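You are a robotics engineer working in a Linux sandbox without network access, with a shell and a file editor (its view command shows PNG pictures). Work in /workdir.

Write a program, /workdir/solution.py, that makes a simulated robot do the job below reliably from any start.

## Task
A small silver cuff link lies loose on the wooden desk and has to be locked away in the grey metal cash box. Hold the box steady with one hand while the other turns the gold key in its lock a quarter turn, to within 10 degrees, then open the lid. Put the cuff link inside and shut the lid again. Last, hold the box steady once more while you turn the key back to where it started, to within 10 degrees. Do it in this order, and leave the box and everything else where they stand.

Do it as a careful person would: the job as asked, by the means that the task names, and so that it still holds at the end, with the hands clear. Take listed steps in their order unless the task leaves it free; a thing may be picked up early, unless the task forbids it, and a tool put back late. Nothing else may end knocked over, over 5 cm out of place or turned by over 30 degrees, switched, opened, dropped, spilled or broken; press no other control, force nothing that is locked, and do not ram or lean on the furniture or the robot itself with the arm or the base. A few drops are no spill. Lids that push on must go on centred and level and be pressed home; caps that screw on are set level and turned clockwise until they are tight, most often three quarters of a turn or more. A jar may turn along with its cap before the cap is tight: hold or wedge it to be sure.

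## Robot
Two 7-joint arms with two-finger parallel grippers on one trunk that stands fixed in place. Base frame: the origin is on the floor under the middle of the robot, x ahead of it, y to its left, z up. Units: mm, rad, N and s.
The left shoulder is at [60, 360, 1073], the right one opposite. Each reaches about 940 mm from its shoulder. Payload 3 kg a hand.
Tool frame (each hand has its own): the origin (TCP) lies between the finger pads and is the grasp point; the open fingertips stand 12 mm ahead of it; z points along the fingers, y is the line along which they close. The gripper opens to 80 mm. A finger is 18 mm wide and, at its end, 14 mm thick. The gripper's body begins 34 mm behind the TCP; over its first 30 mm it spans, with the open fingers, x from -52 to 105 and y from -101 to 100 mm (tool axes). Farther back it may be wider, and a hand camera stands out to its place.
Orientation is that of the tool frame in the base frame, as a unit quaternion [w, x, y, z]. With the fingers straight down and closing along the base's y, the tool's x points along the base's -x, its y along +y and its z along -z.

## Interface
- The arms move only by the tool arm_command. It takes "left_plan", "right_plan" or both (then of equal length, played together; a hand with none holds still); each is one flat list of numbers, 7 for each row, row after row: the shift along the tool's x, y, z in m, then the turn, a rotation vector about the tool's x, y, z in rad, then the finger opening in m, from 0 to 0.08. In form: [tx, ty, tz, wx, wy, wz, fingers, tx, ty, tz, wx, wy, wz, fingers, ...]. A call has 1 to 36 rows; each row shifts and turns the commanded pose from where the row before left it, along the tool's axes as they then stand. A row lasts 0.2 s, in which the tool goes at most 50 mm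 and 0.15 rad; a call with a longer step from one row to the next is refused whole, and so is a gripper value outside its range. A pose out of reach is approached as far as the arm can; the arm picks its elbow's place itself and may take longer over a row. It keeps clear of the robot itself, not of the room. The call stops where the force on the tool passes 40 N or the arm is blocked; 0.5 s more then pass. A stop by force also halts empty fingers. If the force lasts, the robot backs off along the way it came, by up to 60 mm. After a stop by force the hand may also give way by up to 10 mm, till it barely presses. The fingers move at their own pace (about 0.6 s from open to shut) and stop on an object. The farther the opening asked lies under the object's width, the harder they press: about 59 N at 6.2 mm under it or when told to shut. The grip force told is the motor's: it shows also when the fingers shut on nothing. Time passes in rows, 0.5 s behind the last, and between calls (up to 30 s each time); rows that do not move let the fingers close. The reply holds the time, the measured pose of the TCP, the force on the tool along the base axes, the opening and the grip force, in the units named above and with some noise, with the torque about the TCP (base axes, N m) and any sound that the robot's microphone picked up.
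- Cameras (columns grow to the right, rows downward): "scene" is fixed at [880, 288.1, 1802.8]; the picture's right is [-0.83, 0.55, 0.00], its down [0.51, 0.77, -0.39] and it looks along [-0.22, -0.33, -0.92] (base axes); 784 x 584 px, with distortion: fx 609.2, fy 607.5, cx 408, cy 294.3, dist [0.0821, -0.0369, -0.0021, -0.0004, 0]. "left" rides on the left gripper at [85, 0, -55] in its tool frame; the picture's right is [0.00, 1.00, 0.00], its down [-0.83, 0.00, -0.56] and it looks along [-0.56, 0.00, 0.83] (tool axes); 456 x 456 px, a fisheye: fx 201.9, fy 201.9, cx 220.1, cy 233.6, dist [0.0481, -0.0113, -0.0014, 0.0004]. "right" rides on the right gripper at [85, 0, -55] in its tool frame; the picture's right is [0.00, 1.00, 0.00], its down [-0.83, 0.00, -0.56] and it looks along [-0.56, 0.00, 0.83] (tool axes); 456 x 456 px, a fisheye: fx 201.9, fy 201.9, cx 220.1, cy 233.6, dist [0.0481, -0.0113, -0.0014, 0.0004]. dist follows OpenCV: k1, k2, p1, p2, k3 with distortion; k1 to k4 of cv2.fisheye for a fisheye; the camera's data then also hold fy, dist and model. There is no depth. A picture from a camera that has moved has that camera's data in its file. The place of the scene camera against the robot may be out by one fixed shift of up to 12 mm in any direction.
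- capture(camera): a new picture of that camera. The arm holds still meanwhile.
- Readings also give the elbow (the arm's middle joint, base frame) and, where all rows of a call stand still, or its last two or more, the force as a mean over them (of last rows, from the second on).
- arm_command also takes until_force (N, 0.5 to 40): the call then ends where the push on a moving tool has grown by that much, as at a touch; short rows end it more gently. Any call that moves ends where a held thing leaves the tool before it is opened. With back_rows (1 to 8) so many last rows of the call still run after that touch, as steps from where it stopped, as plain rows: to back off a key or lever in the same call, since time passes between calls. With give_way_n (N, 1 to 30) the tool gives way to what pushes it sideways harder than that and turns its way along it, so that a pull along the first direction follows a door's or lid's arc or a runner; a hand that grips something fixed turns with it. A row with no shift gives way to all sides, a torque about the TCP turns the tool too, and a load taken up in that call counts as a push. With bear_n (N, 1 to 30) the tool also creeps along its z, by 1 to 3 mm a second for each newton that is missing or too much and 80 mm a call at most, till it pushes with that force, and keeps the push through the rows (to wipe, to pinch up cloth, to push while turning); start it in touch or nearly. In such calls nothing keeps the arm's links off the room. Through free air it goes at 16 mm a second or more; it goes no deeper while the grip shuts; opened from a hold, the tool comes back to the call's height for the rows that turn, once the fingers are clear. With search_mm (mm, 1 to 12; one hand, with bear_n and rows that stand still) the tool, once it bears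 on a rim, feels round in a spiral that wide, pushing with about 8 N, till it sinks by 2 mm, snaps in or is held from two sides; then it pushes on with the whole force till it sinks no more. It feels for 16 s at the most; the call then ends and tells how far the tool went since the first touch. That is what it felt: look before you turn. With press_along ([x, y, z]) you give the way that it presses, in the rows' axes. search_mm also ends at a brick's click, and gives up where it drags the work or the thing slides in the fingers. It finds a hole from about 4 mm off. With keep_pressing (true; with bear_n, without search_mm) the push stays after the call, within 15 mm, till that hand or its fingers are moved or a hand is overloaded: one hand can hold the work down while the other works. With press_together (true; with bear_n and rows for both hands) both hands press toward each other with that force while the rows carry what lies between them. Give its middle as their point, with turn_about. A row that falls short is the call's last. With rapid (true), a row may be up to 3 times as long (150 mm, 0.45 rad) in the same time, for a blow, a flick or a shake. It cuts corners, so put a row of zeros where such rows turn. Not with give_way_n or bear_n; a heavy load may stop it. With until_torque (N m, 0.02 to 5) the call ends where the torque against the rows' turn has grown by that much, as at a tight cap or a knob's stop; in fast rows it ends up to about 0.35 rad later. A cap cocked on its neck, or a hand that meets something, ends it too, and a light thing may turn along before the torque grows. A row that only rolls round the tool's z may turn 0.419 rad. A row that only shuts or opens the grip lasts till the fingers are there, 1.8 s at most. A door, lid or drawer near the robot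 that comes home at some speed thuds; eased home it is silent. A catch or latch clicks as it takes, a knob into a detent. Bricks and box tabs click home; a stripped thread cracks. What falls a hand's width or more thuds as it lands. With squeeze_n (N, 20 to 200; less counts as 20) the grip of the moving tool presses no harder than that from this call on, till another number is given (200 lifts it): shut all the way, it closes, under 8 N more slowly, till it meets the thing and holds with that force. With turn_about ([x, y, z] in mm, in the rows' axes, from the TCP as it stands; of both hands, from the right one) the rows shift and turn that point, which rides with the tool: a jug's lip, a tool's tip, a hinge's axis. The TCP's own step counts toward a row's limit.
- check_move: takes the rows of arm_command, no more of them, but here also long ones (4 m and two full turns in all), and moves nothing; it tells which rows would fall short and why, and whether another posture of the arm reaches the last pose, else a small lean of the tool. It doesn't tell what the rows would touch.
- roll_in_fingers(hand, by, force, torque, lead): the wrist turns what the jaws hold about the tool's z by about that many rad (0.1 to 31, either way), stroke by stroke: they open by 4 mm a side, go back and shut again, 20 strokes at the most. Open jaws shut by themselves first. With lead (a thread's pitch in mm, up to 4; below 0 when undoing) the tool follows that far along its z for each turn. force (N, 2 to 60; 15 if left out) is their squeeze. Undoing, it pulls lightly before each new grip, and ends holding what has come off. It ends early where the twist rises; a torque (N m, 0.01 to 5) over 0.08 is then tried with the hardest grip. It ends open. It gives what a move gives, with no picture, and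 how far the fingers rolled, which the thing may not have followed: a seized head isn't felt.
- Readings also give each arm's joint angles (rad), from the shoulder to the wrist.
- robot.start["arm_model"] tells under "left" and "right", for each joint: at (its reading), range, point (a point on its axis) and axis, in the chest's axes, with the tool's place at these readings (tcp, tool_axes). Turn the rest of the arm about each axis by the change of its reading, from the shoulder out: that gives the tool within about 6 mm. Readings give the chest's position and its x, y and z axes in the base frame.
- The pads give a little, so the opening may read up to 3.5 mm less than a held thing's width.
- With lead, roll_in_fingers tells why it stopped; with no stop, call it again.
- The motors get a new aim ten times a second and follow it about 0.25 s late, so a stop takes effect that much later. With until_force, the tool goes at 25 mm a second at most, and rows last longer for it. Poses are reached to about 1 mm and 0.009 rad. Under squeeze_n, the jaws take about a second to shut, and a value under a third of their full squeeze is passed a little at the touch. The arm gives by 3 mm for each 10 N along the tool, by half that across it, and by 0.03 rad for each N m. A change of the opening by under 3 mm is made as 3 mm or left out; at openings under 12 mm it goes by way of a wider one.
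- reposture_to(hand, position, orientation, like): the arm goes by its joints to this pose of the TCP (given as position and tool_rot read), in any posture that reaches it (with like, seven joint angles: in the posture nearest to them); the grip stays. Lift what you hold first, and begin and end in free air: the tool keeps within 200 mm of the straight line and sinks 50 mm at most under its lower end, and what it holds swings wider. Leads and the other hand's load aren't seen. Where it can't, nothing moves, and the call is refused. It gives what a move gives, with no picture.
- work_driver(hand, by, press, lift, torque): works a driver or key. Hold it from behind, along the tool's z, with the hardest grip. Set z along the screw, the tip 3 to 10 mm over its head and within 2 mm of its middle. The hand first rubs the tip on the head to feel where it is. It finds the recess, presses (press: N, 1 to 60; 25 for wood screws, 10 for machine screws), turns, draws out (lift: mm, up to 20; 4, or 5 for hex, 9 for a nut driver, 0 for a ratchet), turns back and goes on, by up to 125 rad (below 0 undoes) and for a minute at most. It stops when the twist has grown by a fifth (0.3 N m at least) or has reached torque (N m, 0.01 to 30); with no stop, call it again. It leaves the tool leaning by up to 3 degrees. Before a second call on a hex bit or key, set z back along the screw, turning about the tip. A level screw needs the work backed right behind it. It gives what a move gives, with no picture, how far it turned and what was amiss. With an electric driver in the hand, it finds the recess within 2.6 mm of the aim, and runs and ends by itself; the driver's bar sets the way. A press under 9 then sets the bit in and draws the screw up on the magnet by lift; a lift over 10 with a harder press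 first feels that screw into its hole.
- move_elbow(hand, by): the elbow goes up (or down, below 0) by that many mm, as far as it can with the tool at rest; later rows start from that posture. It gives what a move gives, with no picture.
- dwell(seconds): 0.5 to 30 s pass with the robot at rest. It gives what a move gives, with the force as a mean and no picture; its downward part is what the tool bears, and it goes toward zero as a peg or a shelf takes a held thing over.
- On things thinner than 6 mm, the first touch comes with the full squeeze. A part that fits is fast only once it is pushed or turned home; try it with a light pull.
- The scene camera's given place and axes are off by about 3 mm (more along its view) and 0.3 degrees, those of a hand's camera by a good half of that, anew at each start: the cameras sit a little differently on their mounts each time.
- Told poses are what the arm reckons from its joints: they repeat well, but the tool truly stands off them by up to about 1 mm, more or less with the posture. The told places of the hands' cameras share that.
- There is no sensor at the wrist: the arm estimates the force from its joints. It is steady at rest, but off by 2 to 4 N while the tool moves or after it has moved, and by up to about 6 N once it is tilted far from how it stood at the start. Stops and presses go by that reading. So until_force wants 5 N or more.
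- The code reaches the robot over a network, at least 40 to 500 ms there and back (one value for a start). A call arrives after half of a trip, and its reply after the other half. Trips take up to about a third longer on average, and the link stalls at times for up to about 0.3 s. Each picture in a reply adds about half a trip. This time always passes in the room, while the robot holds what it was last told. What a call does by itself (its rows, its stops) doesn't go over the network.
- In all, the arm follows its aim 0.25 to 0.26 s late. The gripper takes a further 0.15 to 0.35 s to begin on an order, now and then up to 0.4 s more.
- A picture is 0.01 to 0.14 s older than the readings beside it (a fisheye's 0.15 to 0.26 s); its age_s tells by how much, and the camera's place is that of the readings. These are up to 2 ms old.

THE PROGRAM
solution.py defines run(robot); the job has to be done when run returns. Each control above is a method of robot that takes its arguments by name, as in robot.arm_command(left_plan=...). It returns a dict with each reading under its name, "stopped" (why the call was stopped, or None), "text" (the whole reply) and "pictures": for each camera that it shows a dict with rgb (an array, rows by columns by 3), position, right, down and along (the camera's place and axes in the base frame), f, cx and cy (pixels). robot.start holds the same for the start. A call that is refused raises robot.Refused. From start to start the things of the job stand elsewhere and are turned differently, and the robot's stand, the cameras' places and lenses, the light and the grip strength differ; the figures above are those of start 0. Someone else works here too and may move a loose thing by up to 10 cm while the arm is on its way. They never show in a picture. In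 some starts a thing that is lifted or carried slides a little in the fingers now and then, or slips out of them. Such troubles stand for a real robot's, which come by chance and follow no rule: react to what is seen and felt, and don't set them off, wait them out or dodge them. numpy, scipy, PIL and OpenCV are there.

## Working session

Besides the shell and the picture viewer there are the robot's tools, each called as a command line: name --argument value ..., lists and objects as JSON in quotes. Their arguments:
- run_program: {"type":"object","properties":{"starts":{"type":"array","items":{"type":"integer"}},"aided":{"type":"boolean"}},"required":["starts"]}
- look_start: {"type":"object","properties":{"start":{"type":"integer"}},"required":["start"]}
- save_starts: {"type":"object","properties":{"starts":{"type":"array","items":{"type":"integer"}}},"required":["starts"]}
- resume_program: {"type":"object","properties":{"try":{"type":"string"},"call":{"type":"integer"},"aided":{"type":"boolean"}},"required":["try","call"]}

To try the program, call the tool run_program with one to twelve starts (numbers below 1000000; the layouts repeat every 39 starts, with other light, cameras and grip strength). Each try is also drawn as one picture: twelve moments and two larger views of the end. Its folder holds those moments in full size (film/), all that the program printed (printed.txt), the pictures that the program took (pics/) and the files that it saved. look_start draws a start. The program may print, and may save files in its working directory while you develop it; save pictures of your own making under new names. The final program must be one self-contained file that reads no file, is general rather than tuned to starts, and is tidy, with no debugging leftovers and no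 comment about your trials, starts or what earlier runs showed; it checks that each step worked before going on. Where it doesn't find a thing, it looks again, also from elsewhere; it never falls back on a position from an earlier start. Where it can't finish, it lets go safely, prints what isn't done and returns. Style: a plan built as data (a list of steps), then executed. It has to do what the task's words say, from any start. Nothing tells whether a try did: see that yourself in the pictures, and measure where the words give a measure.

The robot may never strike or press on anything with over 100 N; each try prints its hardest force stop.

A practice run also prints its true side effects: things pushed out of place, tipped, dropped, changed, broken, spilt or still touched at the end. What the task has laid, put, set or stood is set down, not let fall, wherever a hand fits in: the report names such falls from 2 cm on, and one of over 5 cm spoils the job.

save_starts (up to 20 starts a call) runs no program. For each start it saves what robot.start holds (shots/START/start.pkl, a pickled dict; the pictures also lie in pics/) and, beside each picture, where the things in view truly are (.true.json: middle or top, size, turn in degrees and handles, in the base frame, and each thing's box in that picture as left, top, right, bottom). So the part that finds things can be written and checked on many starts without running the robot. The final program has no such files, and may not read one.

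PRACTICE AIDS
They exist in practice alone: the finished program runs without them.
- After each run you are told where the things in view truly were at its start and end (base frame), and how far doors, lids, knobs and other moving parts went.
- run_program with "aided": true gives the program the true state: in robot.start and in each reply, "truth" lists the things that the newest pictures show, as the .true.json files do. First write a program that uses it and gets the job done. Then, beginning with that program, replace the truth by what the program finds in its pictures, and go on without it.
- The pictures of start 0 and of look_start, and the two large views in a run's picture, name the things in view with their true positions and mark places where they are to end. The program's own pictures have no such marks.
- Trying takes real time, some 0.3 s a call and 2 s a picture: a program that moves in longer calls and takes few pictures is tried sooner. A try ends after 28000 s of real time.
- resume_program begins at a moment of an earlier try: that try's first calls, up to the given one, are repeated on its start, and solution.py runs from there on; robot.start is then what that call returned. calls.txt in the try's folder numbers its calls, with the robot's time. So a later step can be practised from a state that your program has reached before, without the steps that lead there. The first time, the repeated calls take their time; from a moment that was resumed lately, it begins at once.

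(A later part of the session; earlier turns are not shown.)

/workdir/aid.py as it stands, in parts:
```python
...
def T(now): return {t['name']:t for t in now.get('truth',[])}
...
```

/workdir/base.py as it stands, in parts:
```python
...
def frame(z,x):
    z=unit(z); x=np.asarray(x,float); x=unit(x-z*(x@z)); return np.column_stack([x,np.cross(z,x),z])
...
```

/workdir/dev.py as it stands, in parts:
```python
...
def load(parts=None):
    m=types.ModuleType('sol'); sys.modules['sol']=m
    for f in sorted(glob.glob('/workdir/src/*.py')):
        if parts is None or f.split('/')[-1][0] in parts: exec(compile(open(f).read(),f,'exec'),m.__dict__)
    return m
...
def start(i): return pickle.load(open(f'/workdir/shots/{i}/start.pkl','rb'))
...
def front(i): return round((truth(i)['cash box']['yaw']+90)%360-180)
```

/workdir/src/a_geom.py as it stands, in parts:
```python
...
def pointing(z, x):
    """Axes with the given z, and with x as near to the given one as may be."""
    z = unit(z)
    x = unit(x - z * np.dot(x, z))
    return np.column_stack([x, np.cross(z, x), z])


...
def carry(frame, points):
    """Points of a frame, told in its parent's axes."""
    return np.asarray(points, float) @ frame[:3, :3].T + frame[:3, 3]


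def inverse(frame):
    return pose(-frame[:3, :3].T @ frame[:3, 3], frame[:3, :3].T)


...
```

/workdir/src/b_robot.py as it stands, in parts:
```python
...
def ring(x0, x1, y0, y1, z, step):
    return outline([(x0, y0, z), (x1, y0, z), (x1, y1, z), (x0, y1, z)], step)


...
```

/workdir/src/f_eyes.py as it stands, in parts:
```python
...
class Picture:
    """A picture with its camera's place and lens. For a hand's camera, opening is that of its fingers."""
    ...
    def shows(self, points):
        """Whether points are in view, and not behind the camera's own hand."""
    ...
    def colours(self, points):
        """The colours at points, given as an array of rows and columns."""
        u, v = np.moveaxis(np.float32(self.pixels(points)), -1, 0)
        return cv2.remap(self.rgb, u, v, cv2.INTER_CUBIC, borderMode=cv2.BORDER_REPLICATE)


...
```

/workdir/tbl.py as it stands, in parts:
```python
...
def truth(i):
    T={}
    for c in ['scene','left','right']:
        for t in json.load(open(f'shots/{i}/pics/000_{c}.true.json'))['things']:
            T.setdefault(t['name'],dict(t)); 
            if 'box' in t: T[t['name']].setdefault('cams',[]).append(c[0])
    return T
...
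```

```bash
cd /workdir; cat dev.py aid.py build.py trueroom.py tbl.py p_key.py p_see.py
```

```text
import glob,pickle,numpy as np,types,sys,time
def load(parts=None):
    m=types.ModuleType('sol'); sys.modules['sol']=m
    for f in sorted(glob.glob('/workdir/src/*.py')):
        if parts is None or f.split('/')[-1][0] in parts: exec(compile(open(f).read(),f,'exec'),m.__dict__)
    return m
from tbl import truth
def start(i): return pickle.load(open(f'/workdir/shots/{i}/start.pkl','rb'))
def true_box(S,i):
    b=truth(i)['cash box']; return S.pose([*b['centre'][:2],760],S.turn(S.EZ,b['yaw']-90))
from trueroom import *
def planner(S,i):
    st=start(i); return S.Planner({h:S.Arm(st,h) for h in S.HANDS},true_room(S,truth(i).get('hole punch lever',{}).get('pivot')))
def front(i): return round((truth(i)['cash box']['yaw']+90)%360-180)
import sys as _sys,time,pickle
class _S:
    def __getattr__(s,k): return globals()[k]
def T(now): return {t['name']:t for t in now.get('truth',[])}
def aided_box(now):
    t=T(now); b=t['cash box']; return pose([*b['centre'][:2],b['foot_top_z'][0]],turn(EZ,b['yaw']-90))
def state(now):
    t=T(now); b=t.get('cash box',{}); return f"key {t.get('cash box key',{}).get('now')} lid {t.get('cash box lid',{}).get('now')} box {b.get('centre')} {b.get('yaw')}"
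def r1(v): return np.round(v,1)
class Dev:
    def __init__(s,robot):
        s.robot=robot; s.H=Hands(robot); s.box=aided_box(robot.start)
        s.P=Planner(s.H.arms,true_room(_S(),T(robot.start).get('hole punch lever',{}).get('pivot'))); s.lid=0
    def travel(s,h,tool,q=None):
        H=s.H
        if q is None:
            q,ok=H.arms[h].solve(tool[None]); q=q[0]; assert ok[0]
        r=s.P.route(h,H.joints(h),q,box_solids(s.box,s.lid)+[desk_solid(s.box)]*s.desk+H.solids(HANDS[h=='left']))
        for a,b in zip(r,r[1:]):
            for x in np.linspace(a,b,int(np.abs(b-a).max()/1.0)+2)[1:]:
                st=H.reposture(h,tool if np.allclose(x,q) else H.arms[h].tool_at(x),x)
                if st or np.abs(H.joints(h)-x).max()>.1: print('travel',h,len(r),st,np.round(H.joints(h)-x,2))
    desk=1
    def park(s,h): s.travel(h,pose((430,330 if h=='left' else -330,1120),pointing(-EZ,-EX)))
    def press(s,G,n=28):
        H=s.H; R=H.tool(G)[:3,:3]; inward=unit((H.arms[G].shoulder-s.box[:3,3])*[1,1,0])
        H.rest(G,6,bear_n=n,keep_pressing=True,press_along=(R.T@unit(-EZ+.3*inward)).tolist())
    def key(s): return T(s.H.now)['cash box key']['now']
    def F(s,h): return s.H.force(h)@s.box[:3,:3]
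    def at(s,h): return (inverse(s.box)@s.H.tool(h))[:3,3]
    def moved(s):
        m=inverse(s.box)@aided_box(s.H.now); return f"({m[0,3]:.0f},{m[1,3]:.0f},{np.degrees(m[1,0]):.0f}d)"
import glob,sys
parts=sys.argv[2] if len(sys.argv)>2 else None
s=''.join(open(f).read() for f in sorted(glob.glob('/workdir/src/*.py')) if parts is None or f.split('/')[-1][0] in parts)
if len(sys.argv)>1 and sys.argv[1]!='-':
    for f in sys.argv[1].split(','): s+='\n\n'+open(f).read()
open('/workdir/solution.py','w').write(s); print(len(s.split('\n')),'lines')
def true_room_solids(S,pivot):
    import numpy as np
    if pivot is None: pivot=[724,-280]
    F=S.pose([pivot[0],pivot[1],760],S.turn(S.EZ,-45 if pivot[0]<600 else 0))@S.pose([-724,280,0])
    b=lambda lo,hi,r=0:S.block(F,lo,hi,r)
    return [b((640,-335,-10),(750,-225,72),8),b((1012,-55,-10),(1300,490,290)),b((1020,-350,-10),(1180,-190,30)),
      b((800,-335,280),(940,-200,456),50),b((920,-290,30),(1200,-250,500)) if 0 else b((940,-290,380),(1200,-250,500)),b((882,165,-10),(958,275,14)),b((895,295,-10),(945,515,80)),b((720,600,-10),(950,780,120))]
def true_room(S,pivot):
    sol=true_room_solids(S,pivot)
    return lambda P:S.distance(P,sol)
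import json,pickle,numpy as np
def truth(i):
    T={}
    for c in ['scene','left','right']:
        for t in json.load(open(f'shots/{i}/pics/000_{c}.true.json'))['things']:
            T.setdefault(t['name'],dict(t)); 
            if 'box' in t: T[t['name']].setdefault('cams',[]).append(c[0])
    return T
if __name__=='__main__':
  for i in range(40):
    T=truth(i)
    b=T['cash box'];k=T.get('cash box key');l=T['cash box lid'];c=T.get('cuff link')
    f=(b['yaw']-90+180)%360-180
    hp=T.get('hole punch')
    print(i,'box',b['centre'],'front',f,'k',k and (k['shut_open'],k['now'],k['centre'][2]),'| link',c and (c['centre'],c['size'],c['yaw'],c['tilt'],''.join(c.get('cams',[]))), hp and (hp['centre'],hp['yaw']))
  for i in range(40):
    s=pickle.load(open(f'shots/{i}/start.pkl','rb'))
    print(i,s['left_position'],s['right_position'],s['chest position'],s['pictures']['scene']['position'],s['pictures']['scene']['f'],s['pictures']['left']['f'], s['left_tool_rot'],s['right_tool_rot'])
  print(truth(5))
def name(k):
    d=k.detail
    if d.push is None: return f'{k.hand[0]}P{d.rolls[0]}>{d.rolls[1]}l{d.rolls[2]}{"io"[d.rolls[3]>0]}={d.end:.0f}'
    n=d.path[1][:3,:3].T@d.push; mid=d.path[1][:3,:3].T@(KEY-d.path[1][:3,3])
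    return f'{k.hand[0]}{"E" if n[2]>.9 else "O" if n[1]*mid[1]>0 else "I"}{np.degrees(np.arctan2(d.push[1],d.push[2]))%360:.0f}t{-np.degrees(np.arcsin(d.push[0])):.0f}={d.end:.0f}'
def turnkey(D,goal):
    H=D.H
    if 1:
        hold=None; zero=None
        def release():
            H.bear(hold.hand,-4*EZ,zero); H.nudge(hold.hand,15*EZ,5); H.move(hold.hand,[hold.path[0]])
        for n in range(10):
            a=D.key(); s=np.sign(goal-a)
            if abs(a-goal)<3: break
            box=D.box; R=box[:3,:3]
            k,h=D.P.key(box,a,goal,hold)
            if k is None: print('NONE'); break
            K,G=k.hand,h.hand; d=k.detail
            new=hold is None or hold.hand!=G or not np.allclose(hold.path,h.path)
            if new:
                if hold: release()
                D.park(K); H.grip(G,80); D.travel(G,h.path[0],h.postures[0])
            H.grip(K,k.opening)
            f1=D.F(G); D.travel(K,k.path[0],k.postures[0]); f2=D.F(G)
            if new:
                H.move(G,[shifted(h.path[1],8*EZ)]); zero=H.force(G); H.nudge(G,-20*EZ,2,until_force=6)
            hold=h
            if d.push is None:
                H.bear(G,-15*EZ,zero)
                first,last,lean,flip=d.rolls
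                H.move(K,[k.path[1]@pose(-6*EZ)],6); H.move(K,[k.path[1]],3); H.grip(K,0); H.rest(K,2); w0=H.width(K); a0=D.key()
                st=H.move(K,[box@pinch_tool(r,lean,flip) for r in np.linspace(first,last,abs(last-first)//5+1)[1:]],5) if first!=last else None
                print(name(k),f'{a:.0f}>{a0:.0f}>{D.key():.0f} w{w0:.0f},{H.width(K):.0f}',r1(D.F(K)),st,D.moved())
                H.grip(K,k.opening); H.move(K,[k.path[3]],6)
            else:
                push=R@d.push; aim=R@turn(EX,s*12)@d.push
                H.bear(G,-30*EZ-9*aim*[1,1,0],zero)
                H.move(K,[k.path[1]@pose(-6*EZ)],6); H.move(K,[k.path[1]],3); H.nudge(K,2*push,3); z=H.force(K); out=[]
                for i in range(24):
                    F=z-H.force(K); e=H.tool(K)[:3,3]-k.path[2][:3,3]; gone=e@push
                    out.append(f'{D.key():.0f}:{gone:.1f},{F@aim:.0f}')
                    if F@aim>31 or gone>4: break
                    m=aim*min(max(F@aim,0)+7,34)-F; st=H.nudge(K,.38*m/max(1,np.linalg.norm(m)/9),2.5)
                    if st: out.append(st[-30:]); break
                print(name(k),*out[1::2],out[-1],'side',r1(R.T@(e-gone*push)),D.moved(),'hold',r1(f1[2]),r1(f2[2]),r1(D.F(G)))
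                H.bear(K,0*EZ,z,6); H.nudge(K,-3*push,3); H.move(K,[k.path[3]],6)
        if hold: release()
def run(robot):
    D=Dev(robot); H=D.H; box=D.box; out={'box':box,'truth':T(robot.start),'start':{k:v for k,v in robot.start.items()}}
    def shot(h):
        H.rest(h,1); p=robot.capture(camera=h)['pictures'][h]; return (p,H.width(h),[s for g in HANDS for s in H.solids(g)])
    for h in HANDS:
        t=H.tool(h); d=box[:3,3]-t[:3,3]; head=np.degrees(np.arctan2(d[1],d[0]))+(25 if h=='left' else -25)
        A=turn(EZ,np.clip(head,-45,45))@turn(EY,-22)@pointing(-EZ,-EX); c=pose(t[:3,3]+[-10,0,20],A); right,down=(A@LENS_AXES).T[:2]; out[h]=[]
        for by in (0*right,65*right,65*down,-65*right,-65*down):
            st=H.move(h,[shifted(c,by)],40,.14)
            if st: print(h,st)
            out[h].append(shot(h))
        D.park(h)
    sol=box_solids(box)+[desk_solid(box)]; out['looks']=[]
    link=np.array(T(robot.start)['cuff link']['centre'])
    for h in HANDS:
        for name,tg,to,far in (('front',carry(box,KEY),box[:3,:3]@[1,0,1.2],190),('back',carry(box,KEY*[-1,1,1]),box[:3,:3]@[-1,0,2],230),('link',link,[-.3,0,1],170)):
            if name=='back' and h=='right' and any(n[0]=='back' for n in out['looks']) or name=='link' and h=='right': continue
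            w=D.P.look(h,tg,to,far,sol)
            if w is None or w.cost>8: print(h,name,'none'); continue
            try: D.travel(h,w.path[0],w.postures[0])
            except Exception as e: print(h,name,repr(e)[:100]); continue
            out['looks'].append((name,h,shot(h)))
        D.park(h)
    pickle.dump(out,open('shots.pkl','wb'))
```

```bash
cd /workdir; cat > v_show.py <<'E'
import pickle,sys,numpy as np,cv2
from dev import *
S=load()
d=pickle.load(open(sys.argv[1]+'/shots.pkl','rb'))
rows=[]
for h in ('left','right'): rows.append(np.hstack([s[0]['rgb'] for s in d[h][:4]]))
L=[l[2][0]['rgb'] for l in d['looks']][:4]
while len(L)<4: L.append(0*L[0])
rows.append(np.hstack(L))
print([(l[0],l[1]) for l in d['looks']])
cv2.imwrite('v/a.png',np.vstack(rows)[...,::-1])
E
python3 v_show.py runs/023_start1; python3 -c "
import pickle
d=pickle.load(open('/workdir/runs/023_start1/shots.pkl','rb'))
for k,v in d['truth'].items(): print(k,v.get('centre'),v.get('size'),v.get('yaw'))
print({k:v for k,v in d['left'][0][0].items() if k!='rgb'})
"
```

```text
[('front', 'left'), ('back', 'left'), ('link', 'left'), ('front', 'right')]
cash box [775.0, -13.0, 786.0] [250.0, 168.0, 53.0] 7.0
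cash box key [788.0, -110.0, 793.0] None None
cash box lid [775.0, -15.0, 836.0] None None
cuff link [668.0, 479.0, 768.0] [19.0, 19.0, 17.0] -55.0
hole punch lever [685.0, -280.0, 818.0] None None
hole punch [695.0, -280.0, 779.0] [115.0, 105.0, 38.0] -90.0
{'position': array([ 477.2,  348.6, 1234. ]), 'right': array([ 0.5233,  0.8522, -0.0017]), 'down': array([ 0.4739, -0.2893,  0.8317]), 'along': array([ 0.7083, -0.4361, -0.5553]), 'f': 201.9, 'cx': 220.1, 'cy': 233.6, 'fy': 201.9, 'dist': array([ 0.0481, -0.0113, -0.0014,  0.0004]), 'model': 'fisheye', 'age_s': 0.21}
```

View /workdir/v/a.png

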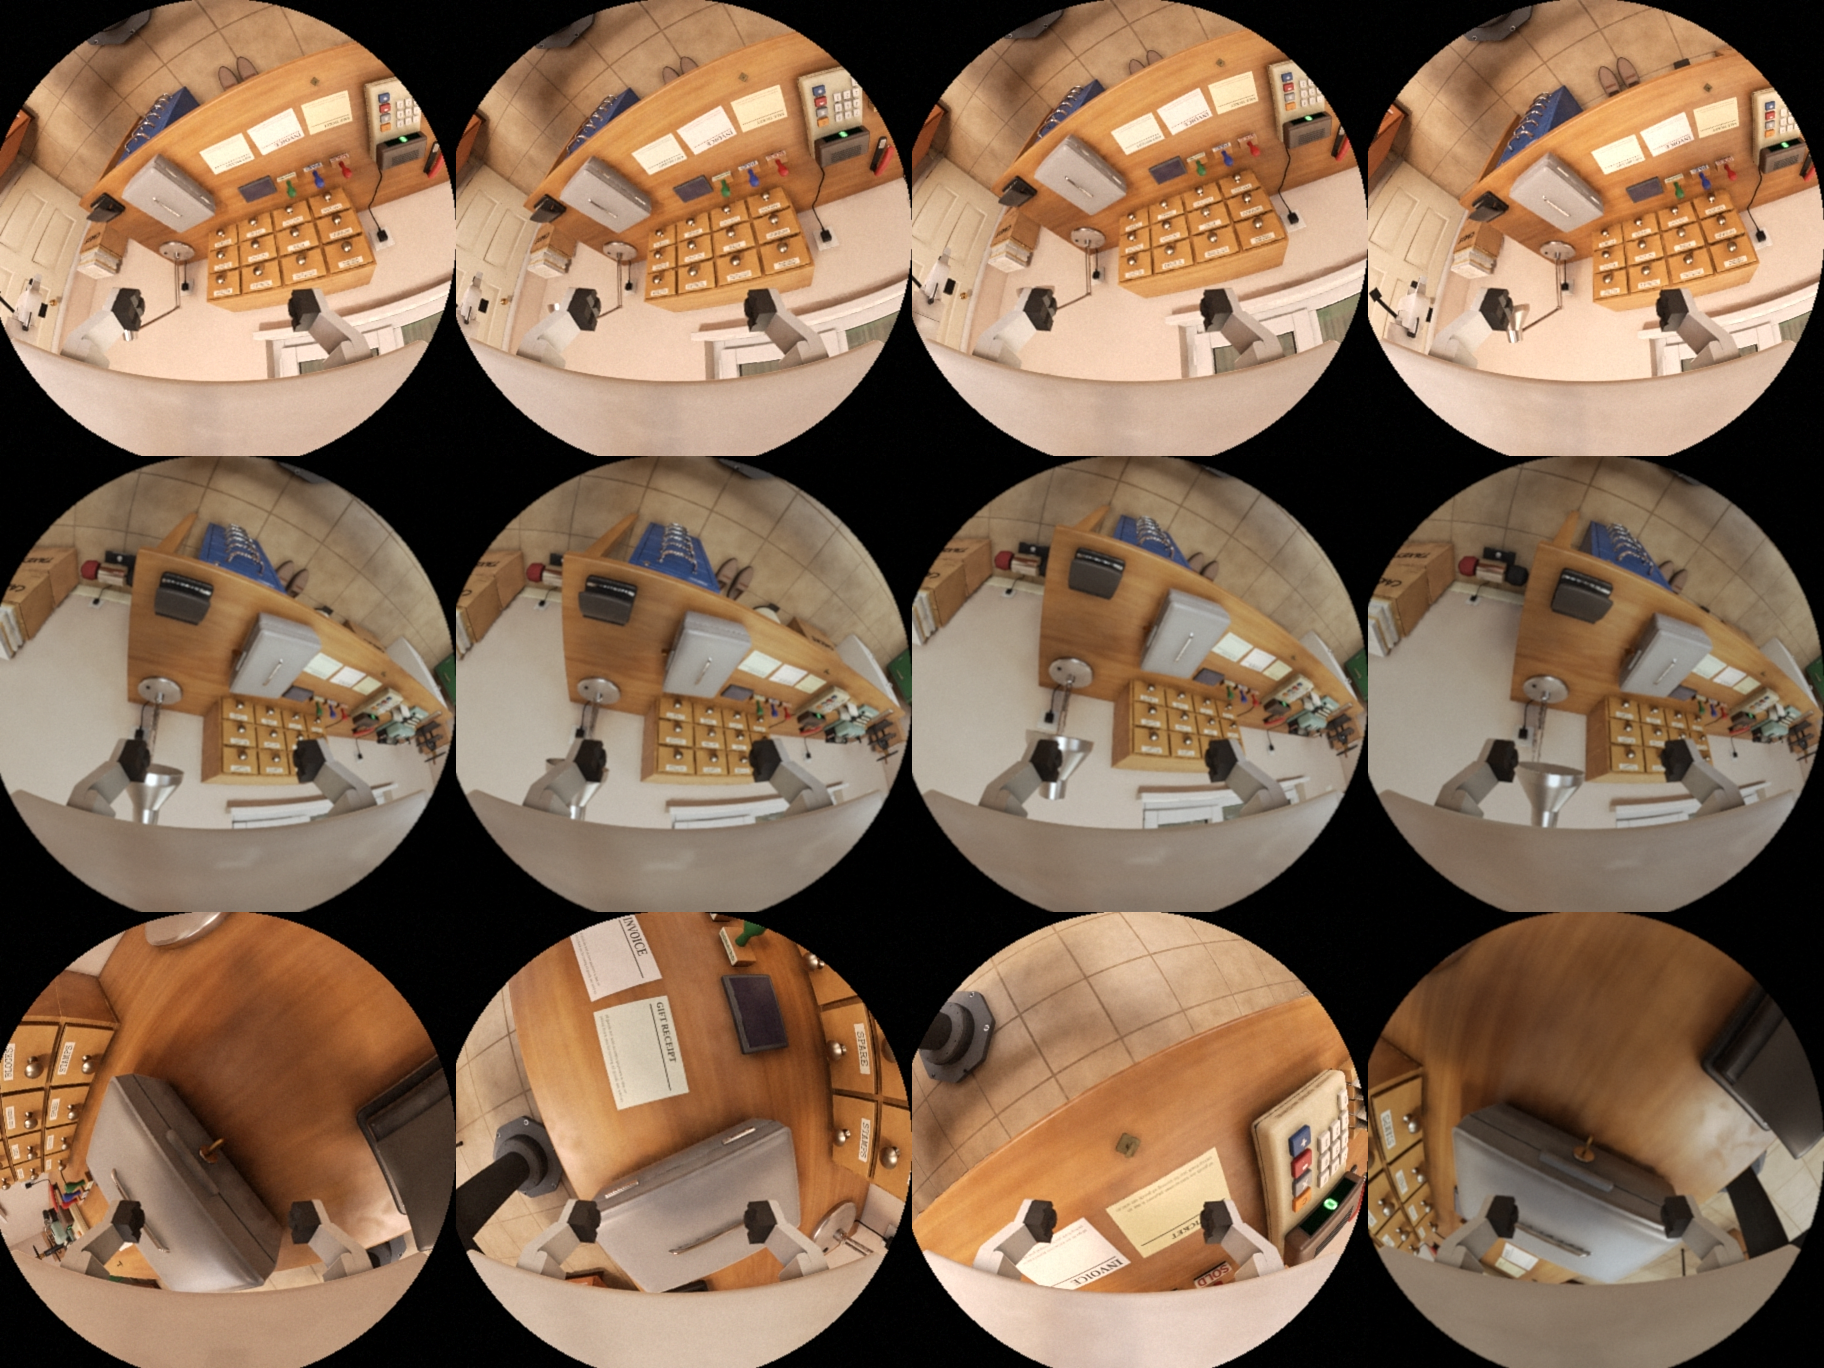

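```bash
cd /workdir; cat > src/g_room.py <<'E'


# ---------------------------------------------------------------- the room

def stereo_points(pictures, focal=170.0, half=290):
    """Points of the room, from pictures that one camera took at places side by side, facing the same way."""
    first = pictures[0]
    u, v = np.meshgrid(np.arange(-half, half + 1.0), np.arange(-half * 2 // 3, half * 2 // 3 + 1.0))
    rays = np.stack([u / focal, v / focal, np.ones_like(u)], -1) @ first.frame[:3, :3].T
    flat, size = [], u.shape[::-1]
    for picture in pictures:
        far = picture.position + 1000 * rays
        colour = np.log(picture.colours(far).clip(0) + 25)
        detail = cv2.GaussianBlur(colour, (0, 0), 0.7) - cv2.GaussianBlur(colour, (0, 0), 2.5)
        seen = cv2.erode(np.uint8(picture.shows(far)), np.ones((7, 7))) > 0
        flat.append((detail, np.float32(seen)))

    def window(image):
        return cv2.GaussianBlur(image, (0, 0), 2.0)

    def energy(image):
        return window((image * image).sum(-1))

    own, nearness, costs = energy(flat[0][0]), np.arange(0, 1 / 150, 1 / 14000), []
    for near in nearness:
        misses = []
        for picture, (detail, seen) in zip(pictures[1:], flat[1:]):
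            x, y, _ = carry(inverse(first.frame), picture.position) * near * focal
            shift = np.float32([[1, 0, x], [0, 1, y]])
            detail = cv2.warpAffine(detail, shift, size)
            miss = energy(detail - flat[0][0]) / (energy(detail) + own + 1e-4)
            misses.append(np.where(cv2.warpAffine(seen, shift, size) > 0.99, miss, 1))
        costs.append((np.minimum(misses[0], misses[2]) + np.minimum(misses[1], misses[3])) / 2)
    costs = np.array(costs)
    best = costs.argmin(0).clip(1, len(costs) - 2)
    before, least, after = (np.take_along_axis(costs, (best + k)[None], 0)[0] for k in (-1, 0, 1))
    rival = np.where(np.abs(np.arange(len(costs))[:, None, None] - best) > 3, costs, 1).min(0)
    near = (best + ((before - after) / (2 * (before + after - 2 * least) + 1e-6)).clip(-1, 1)) * nearness[1]
    sure = (flat[0][1] > 0) & (own > 1e-3) & (least < 0.15) & (rival > 2 * least + 0.03) & (near > 1 / 1500)
    return first.position + rays[sure] / near[sure, None], (near, sure, least, rival, own)
E
cat > t_st.py <<'E'
import pickle,sys,numpy as np,cv2,time
from dev import *
S=load()
ims=[]
for r in sys.argv[1:]:
  d=pickle.load(open(r+'/shots.pkl','rb')); row=[]; allp=[]
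  for h in S.HANDS:
    pics=[S.Picture(p,w) for p,w,_ in d[h]]
    t=time.time(); pts,(near,sure,least,rival,own)=S.stereo_points(pics); print(h,len(pts),time.time()-t)
    Z=np.zeros(near.shape); Z[sure]=pts[:,2]
    im=cv2.applyColorMap(np.uint8(np.clip((Z-700)/600*255,0,255)),cv2.COLORMAP_TURBO); im[~sure]=0; row.append(im); allp.append(pts)
  pts=np.vstack(allp); pts=pts[pts[:,2]>775]; pts=pts[np.argsort(pts[:,2])]
  top=np.zeros((388,581,3),np.uint8); i=((1250-pts[:,0])/2.6).astype(int); j=((850-pts[:,1])/2.6).astype(int); ok=(i>=0)&(i<388)&(j>=0)&(j<581)
  top[i[ok],j[ok]]=cv2.applyColorMap(np.uint8(np.clip((pts[ok,2:]-700)/600*255,0,255)),cv2.COLORMAP_TURBO)[:,0]
  ims.append(np.hstack([x[:387] for x in row+[top]]))
cv2.imwrite('v/a.png',np.vstack(ims))
E
python3 t_st.py runs/023_start1 runs/023_start25
```

```text
left 63179 5.748316764831543
right 53464 5.618952512741089
left 67179 5.6044230461120605
right 26977 5.6009790897369385
```

View /workdir/v/a.png

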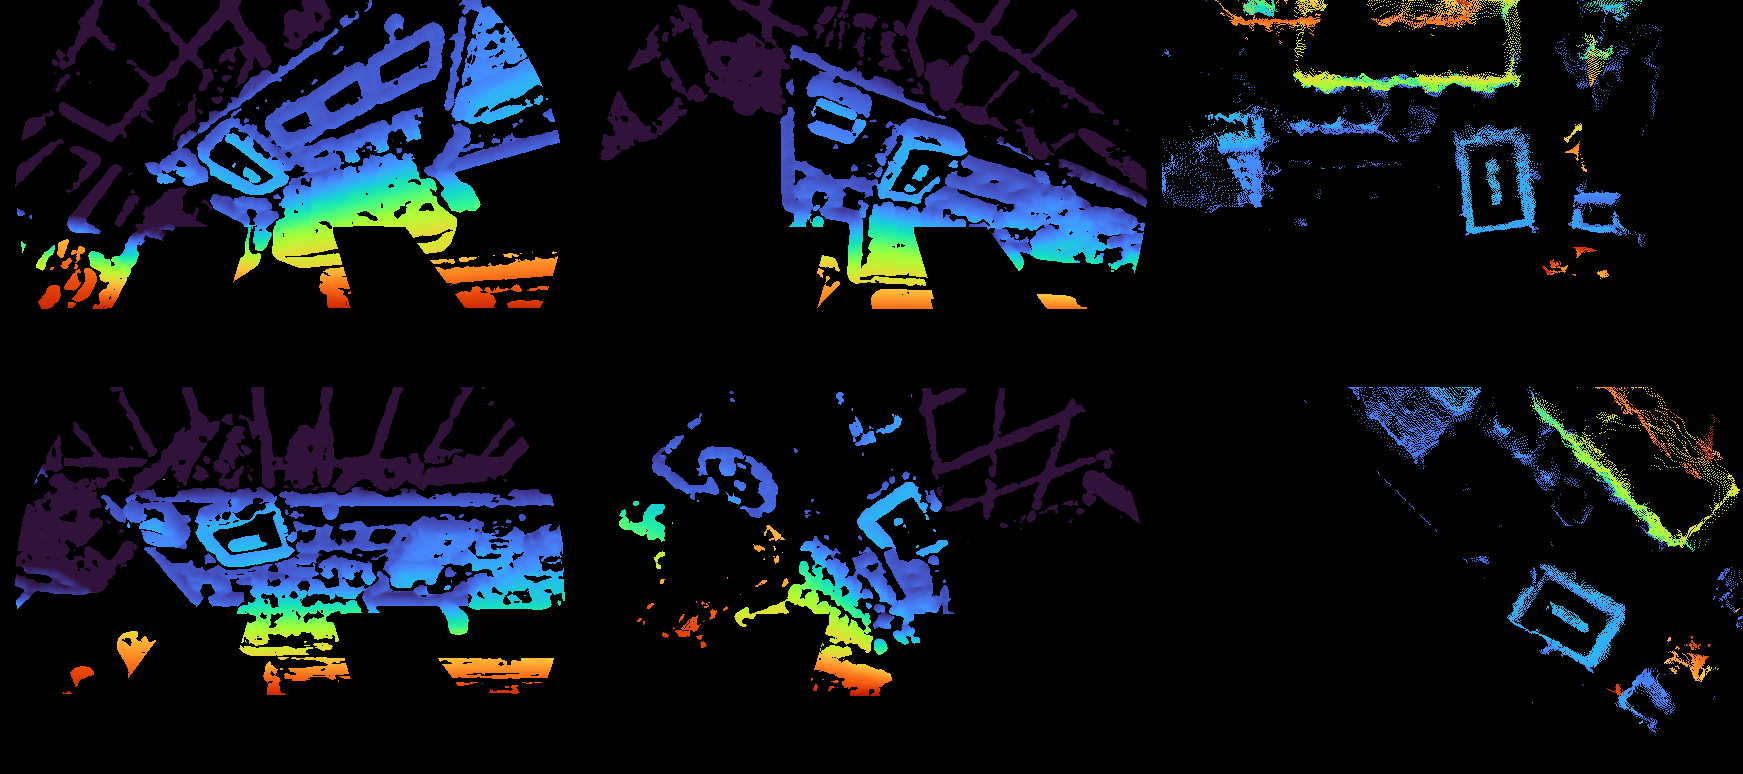

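```bash
cd /workdir; python3 - <<'E'
from dev import *
S=load()
for i in range(39):
    s=start(i); T=truth(i)
    r=lambda v:np.round(v).astype(int).tolist()
    print(i,r(s['left_position']),r(s['right_position']),np.round(s['right_tool_rot'],2).tolist() if abs(s['right_tool_rot'][2])<.99 else '',r(s['chest position'])[2],'box',r(T['cash box']['centre'])[:2],front(i),'link',r(T['cuff link']['centre'])[:2] if 'cuff link' in T else None, ''.join(T['cuff link']['cams']) if 'cuff link' in T else '', 'punch',T.get('hole punch lever',{}).get('pivot',[0,0])[:2])
E
python3 v_show.py runs/023_start25
```

```text
0 [495, 323, 1198] [474, -105, 1214]  1073 box [793, 6] 119 link [663, 377] sr punch [0, 0]
1 [571, 296, 1195] [551, -250, 1128]  1073 box [775, -13] -83 link [668, 479] slr punch [724.0, -280.0]
2 [540, 198, 1213] [511, -254, 1178]  1073 box [848, -31] -178 link [635, 232] slr punch [724.0, -280.0]
3 [481, 219, 1197] [516, -258, 1163]  1073 box [809, -27] -71 link [636, 118] sr punch [724.0, -280.0]
4 [478, 318, 1168] [541, -81, 1138]  1073 box [707, 129] -171 link [625, 313] sr punch [724.0, -280.0]
5 [533, 246, 1145] [557, -152, 1163]  1073 box [741, 14] -25 link [659, 454] slr punch [724.0, -280.0]
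6 [624, 298, 1153] [542, -178, 1123]  1073 box [723, 58] -87 link [697, 232] slr punch [724.0, -230.0]
7 [470, 249, 1150] [602, -130, 1184]  1073 box [742, 19] 77 link [639, 507] slr punch [724.0, -230.0]
8 [548, 272, 1177] [642, -145, 1223]  1073 box [823, 17] 104 link [638, 373] slr punch [724.0, -230.0]
9 [458, 239, 1173] [521, -203, 1142]  1073 box [831, 55] -131 link [699, 382] sr punch [724.0, -230.0]
10 [590, 274, 1172] [516, -166, 1191]  1073 box [713, 4] -7 link [572, 300] slr punch [674.0, -280.0]
11 [422, 296, 1132] [630, -234, 1141]  1073 box [764, 24] 92 link [696, 385] sr punch [724.0, -280.0]
12 [528, 345, 1148] [653, -212, 1198]  1073 box [841, 75] -94 link [624, 204] slr punch [724.0, -230.0]
13 [560, 209, 1205] [474, -202, 1212]  1073 box [738, -11] -117 link [700, 441] slr punch [0, 0]
14 [482, 292, 1186] [630, -259, 1190]  1073 box [866, -5] 68 link [684, 196] sr punch [724.0, -280.0]
15 [553, 272, 1206] [565, -224, 1168]  1073 box [806, 1] -115 link [598, 362] slr punch [674.0, -280.0]
16 [585, 353, 1206] [617, -182, 1213]  1073 box [750, 73] 20 link [680, 323] slr punch [774.0, -230.0]
17 [574, 243, 1118] [615, -219, 1203]  1073 box [820, -22] 96 link [581, 210] slr punch [674.0, -280.0]
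18 [524, 209, 1115] [621, -288, 1132]  1073 box [895, -44] 108 link [695, 121] slr punch [774.0, -280.0]
19 [571, 240, 1209] [597, -250, 1127]  1073 box [848, -6] 162 link [635, 435] slr punch [724.0, -280.0]
20 [473, 246, 1203] [623, -317, 1172]  1073 box [761, -65] 80 link [648, 227] sr punch [724.0, -280.0]
21 [617, 248, 1214] [586, -197, 1199]  1073 box [755, -41] -106 link [672, 435] slr punch [724.0, -280.0]
22 [537, 252, 1171] [572, -176, 1145]  1073 box [756, 36] -92 link [741, 167] s punch [774.0, -280.0]
23 [510, 234, 1119] [616, -305, 1115]  1073 box [792, -48] -98 link [742, 360] slr punch [774.0, -280.0]
24 [584, 258, 1192] [633, -231, 1153]  1073 box [809, -11] 130 link [723, 448] slr punch [774.0, -280.0]
25 [563, 82, 1195] [468, -391, 1214]  1073 box [657, -197] 149 link [795, 22] s punch [455.0, -427.0]
26 [493, 271, 1155] [485, -176, 1165]  1073 box [840, 38] 135 link [638, 160] slr punch [724.0, -230.0]
27 [556, 373, 1218] [570, -154, 1193]  1073 box [791, 97] 12 link [668, 236] sr punch [774.0, -230.0]
28 [440, 309, 1148] [471, -115, 1223]  1073 box [705, 8] 127 link [625, 473] slr punch [0, 0]
29 [474, 251, 1181] [556, -240, 1125]  1073 box [751, 4] 111 link [624, 221] sr punch [674.0, -280.0]
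30 [551, 386, 1146] [583, -63, 1159]  1073 box [678, 68] 151 link [587, 400] slr punch [674.0, -230.0]
31 [574, 395, 1212] [654, -244, 1156]  1073 box [718, 48] -75 link [703, 518] sr punch [724.0, -230.0]
32 [472, 262, 1128] [485, -189, 1198]  1073 box [664, 6] -151 link [638, 443] slr punch [674.0, -280.0]
33 [620, 282, 1189] [539, -144, 1217]  1073 box [857, -64] 81 link [682, 429] slr punch [0, 0]
34 [484, 367, 1148] [477, -91, 1185]  1073 box [733, 40] 39 link [702, 489] sr punch [724.0, -230.0]
35 [614, 293, 1154] [505, -154, 1189]  1073 box [748, 3] -108 link [661, 191] slr punch [724.0, -230.0]
36 [543, 251, 1126] [624, -264, 1198]  1073 box [704, -29] -112 link [649, 153] slr punch [674.0, -280.0]
37 [558, 314, 1139] [566, -258, 1159]  1073 box [831, 22] -87 link [597, 403] slr punch [674.0, -230.0]
38 [564, 295, 1181] [544, -107, 1196]  1073 box [796, 59] -94 link [648, 479] slr punch [724.0, -230.0]
[('front', 'left'), ('back', 'left'), ('link', 'left'), ('front', 'right')]
```

View /workdir/v/a.png

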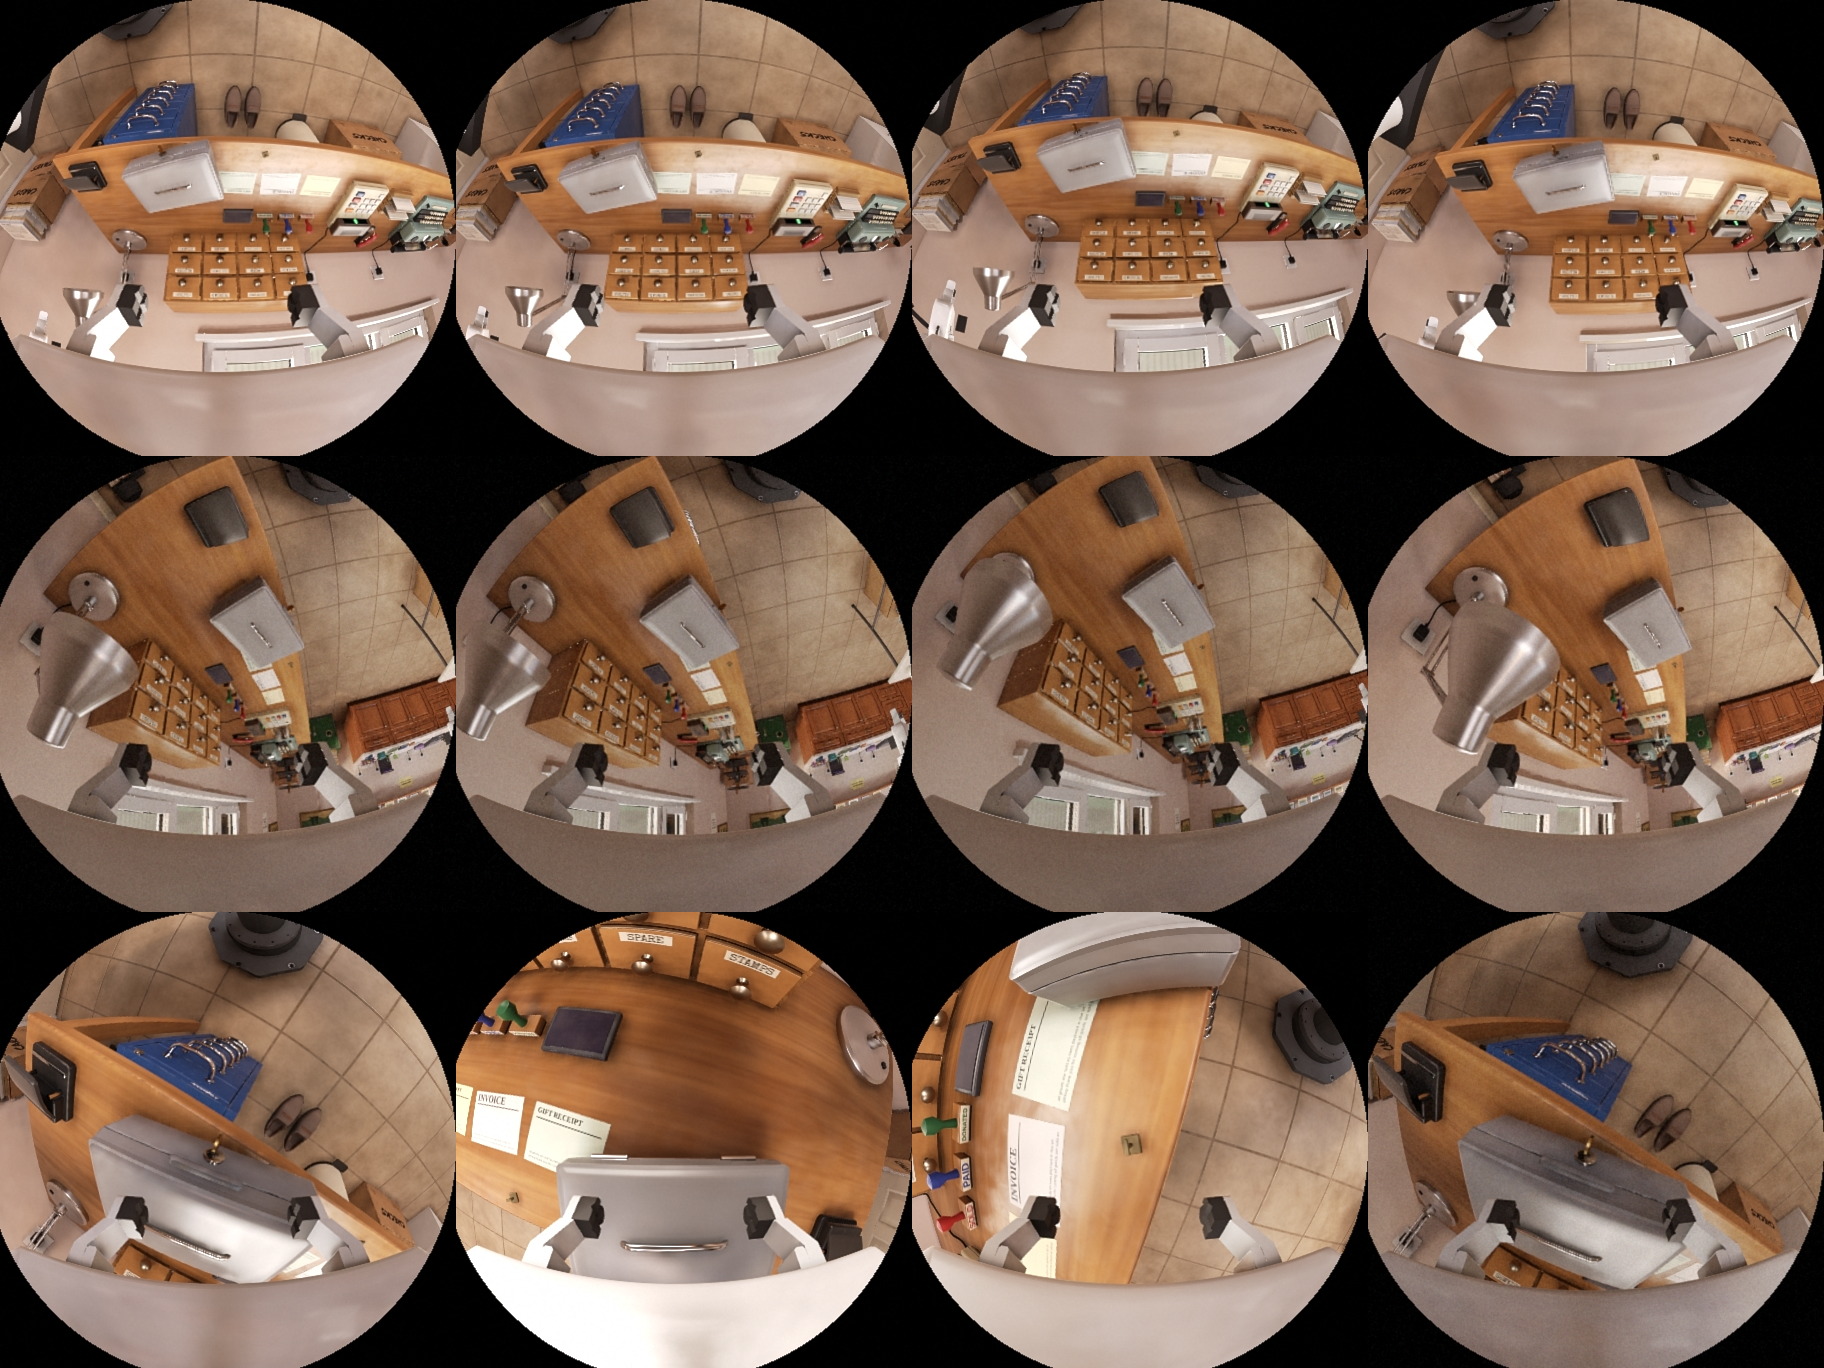

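```bash
cd /workdir
cat > v_rect.py <<'E'
import pickle,sys,numpy as np,cv2
from dev import *
S=load()
out=[]
for r in sys.argv[1:]:
  d=pickle.load(open(r+'/shots.pkl','rb')); box=d['box']; row=[]
  for n,h,(p,w,_) in d['looks']:
    if n=='link': continue
    P=S.Picture(p,w)
    # virtual pinhole looking at the box
    c=S.carry(box,(50 if n=='front' else -50,0,50)); A=S.pointing(c-P.position,box[:3,1]*(1 if n=='front' else -1)); f=330
    u,v=np.meshgrid(np.arange(-300,300.),np.arange(-170,170.)); A=A@np.diag([1,-1,1]) if A[2,1]>0 else A
    im=np.uint8(P.colours(P.position+100*np.stack([u/f,v/f,1+0*u],-1)@A.T).clip(0,255))
    g=(np.float32(im)/255)**.7; im=np.uint8(g*255)
    def mark(pts,col):
        q=(S.carry(box,pts)-P.position)@A; q=q[:,:2]/q[:,2:]*f+[300,170]
        for a in q: cv2.circle(im,(int(round(a[0])),int(round(a[1]))),0,col,-1)
    mark(S.ring(-81,81,-125,125,83.5,6),(0,255,0)); mark(S.ring(-81,81,-125,125,0,6),(0,255,255)); mark(S.ring(-81,81,-125,125,53.5,6),(255,0,255))
    row.append(im)
  while len(row)<3: row.append(0*row[0])
  out.append(np.hstack(row[:3]))
cv2.imwrite('v/a.png',np.vstack(out)[...,::-1])
E
python3 v_rect.py runs/023_start1 runs/023_start25 runs/023_start18 runs/023_start7
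```

```text
(no output)
```

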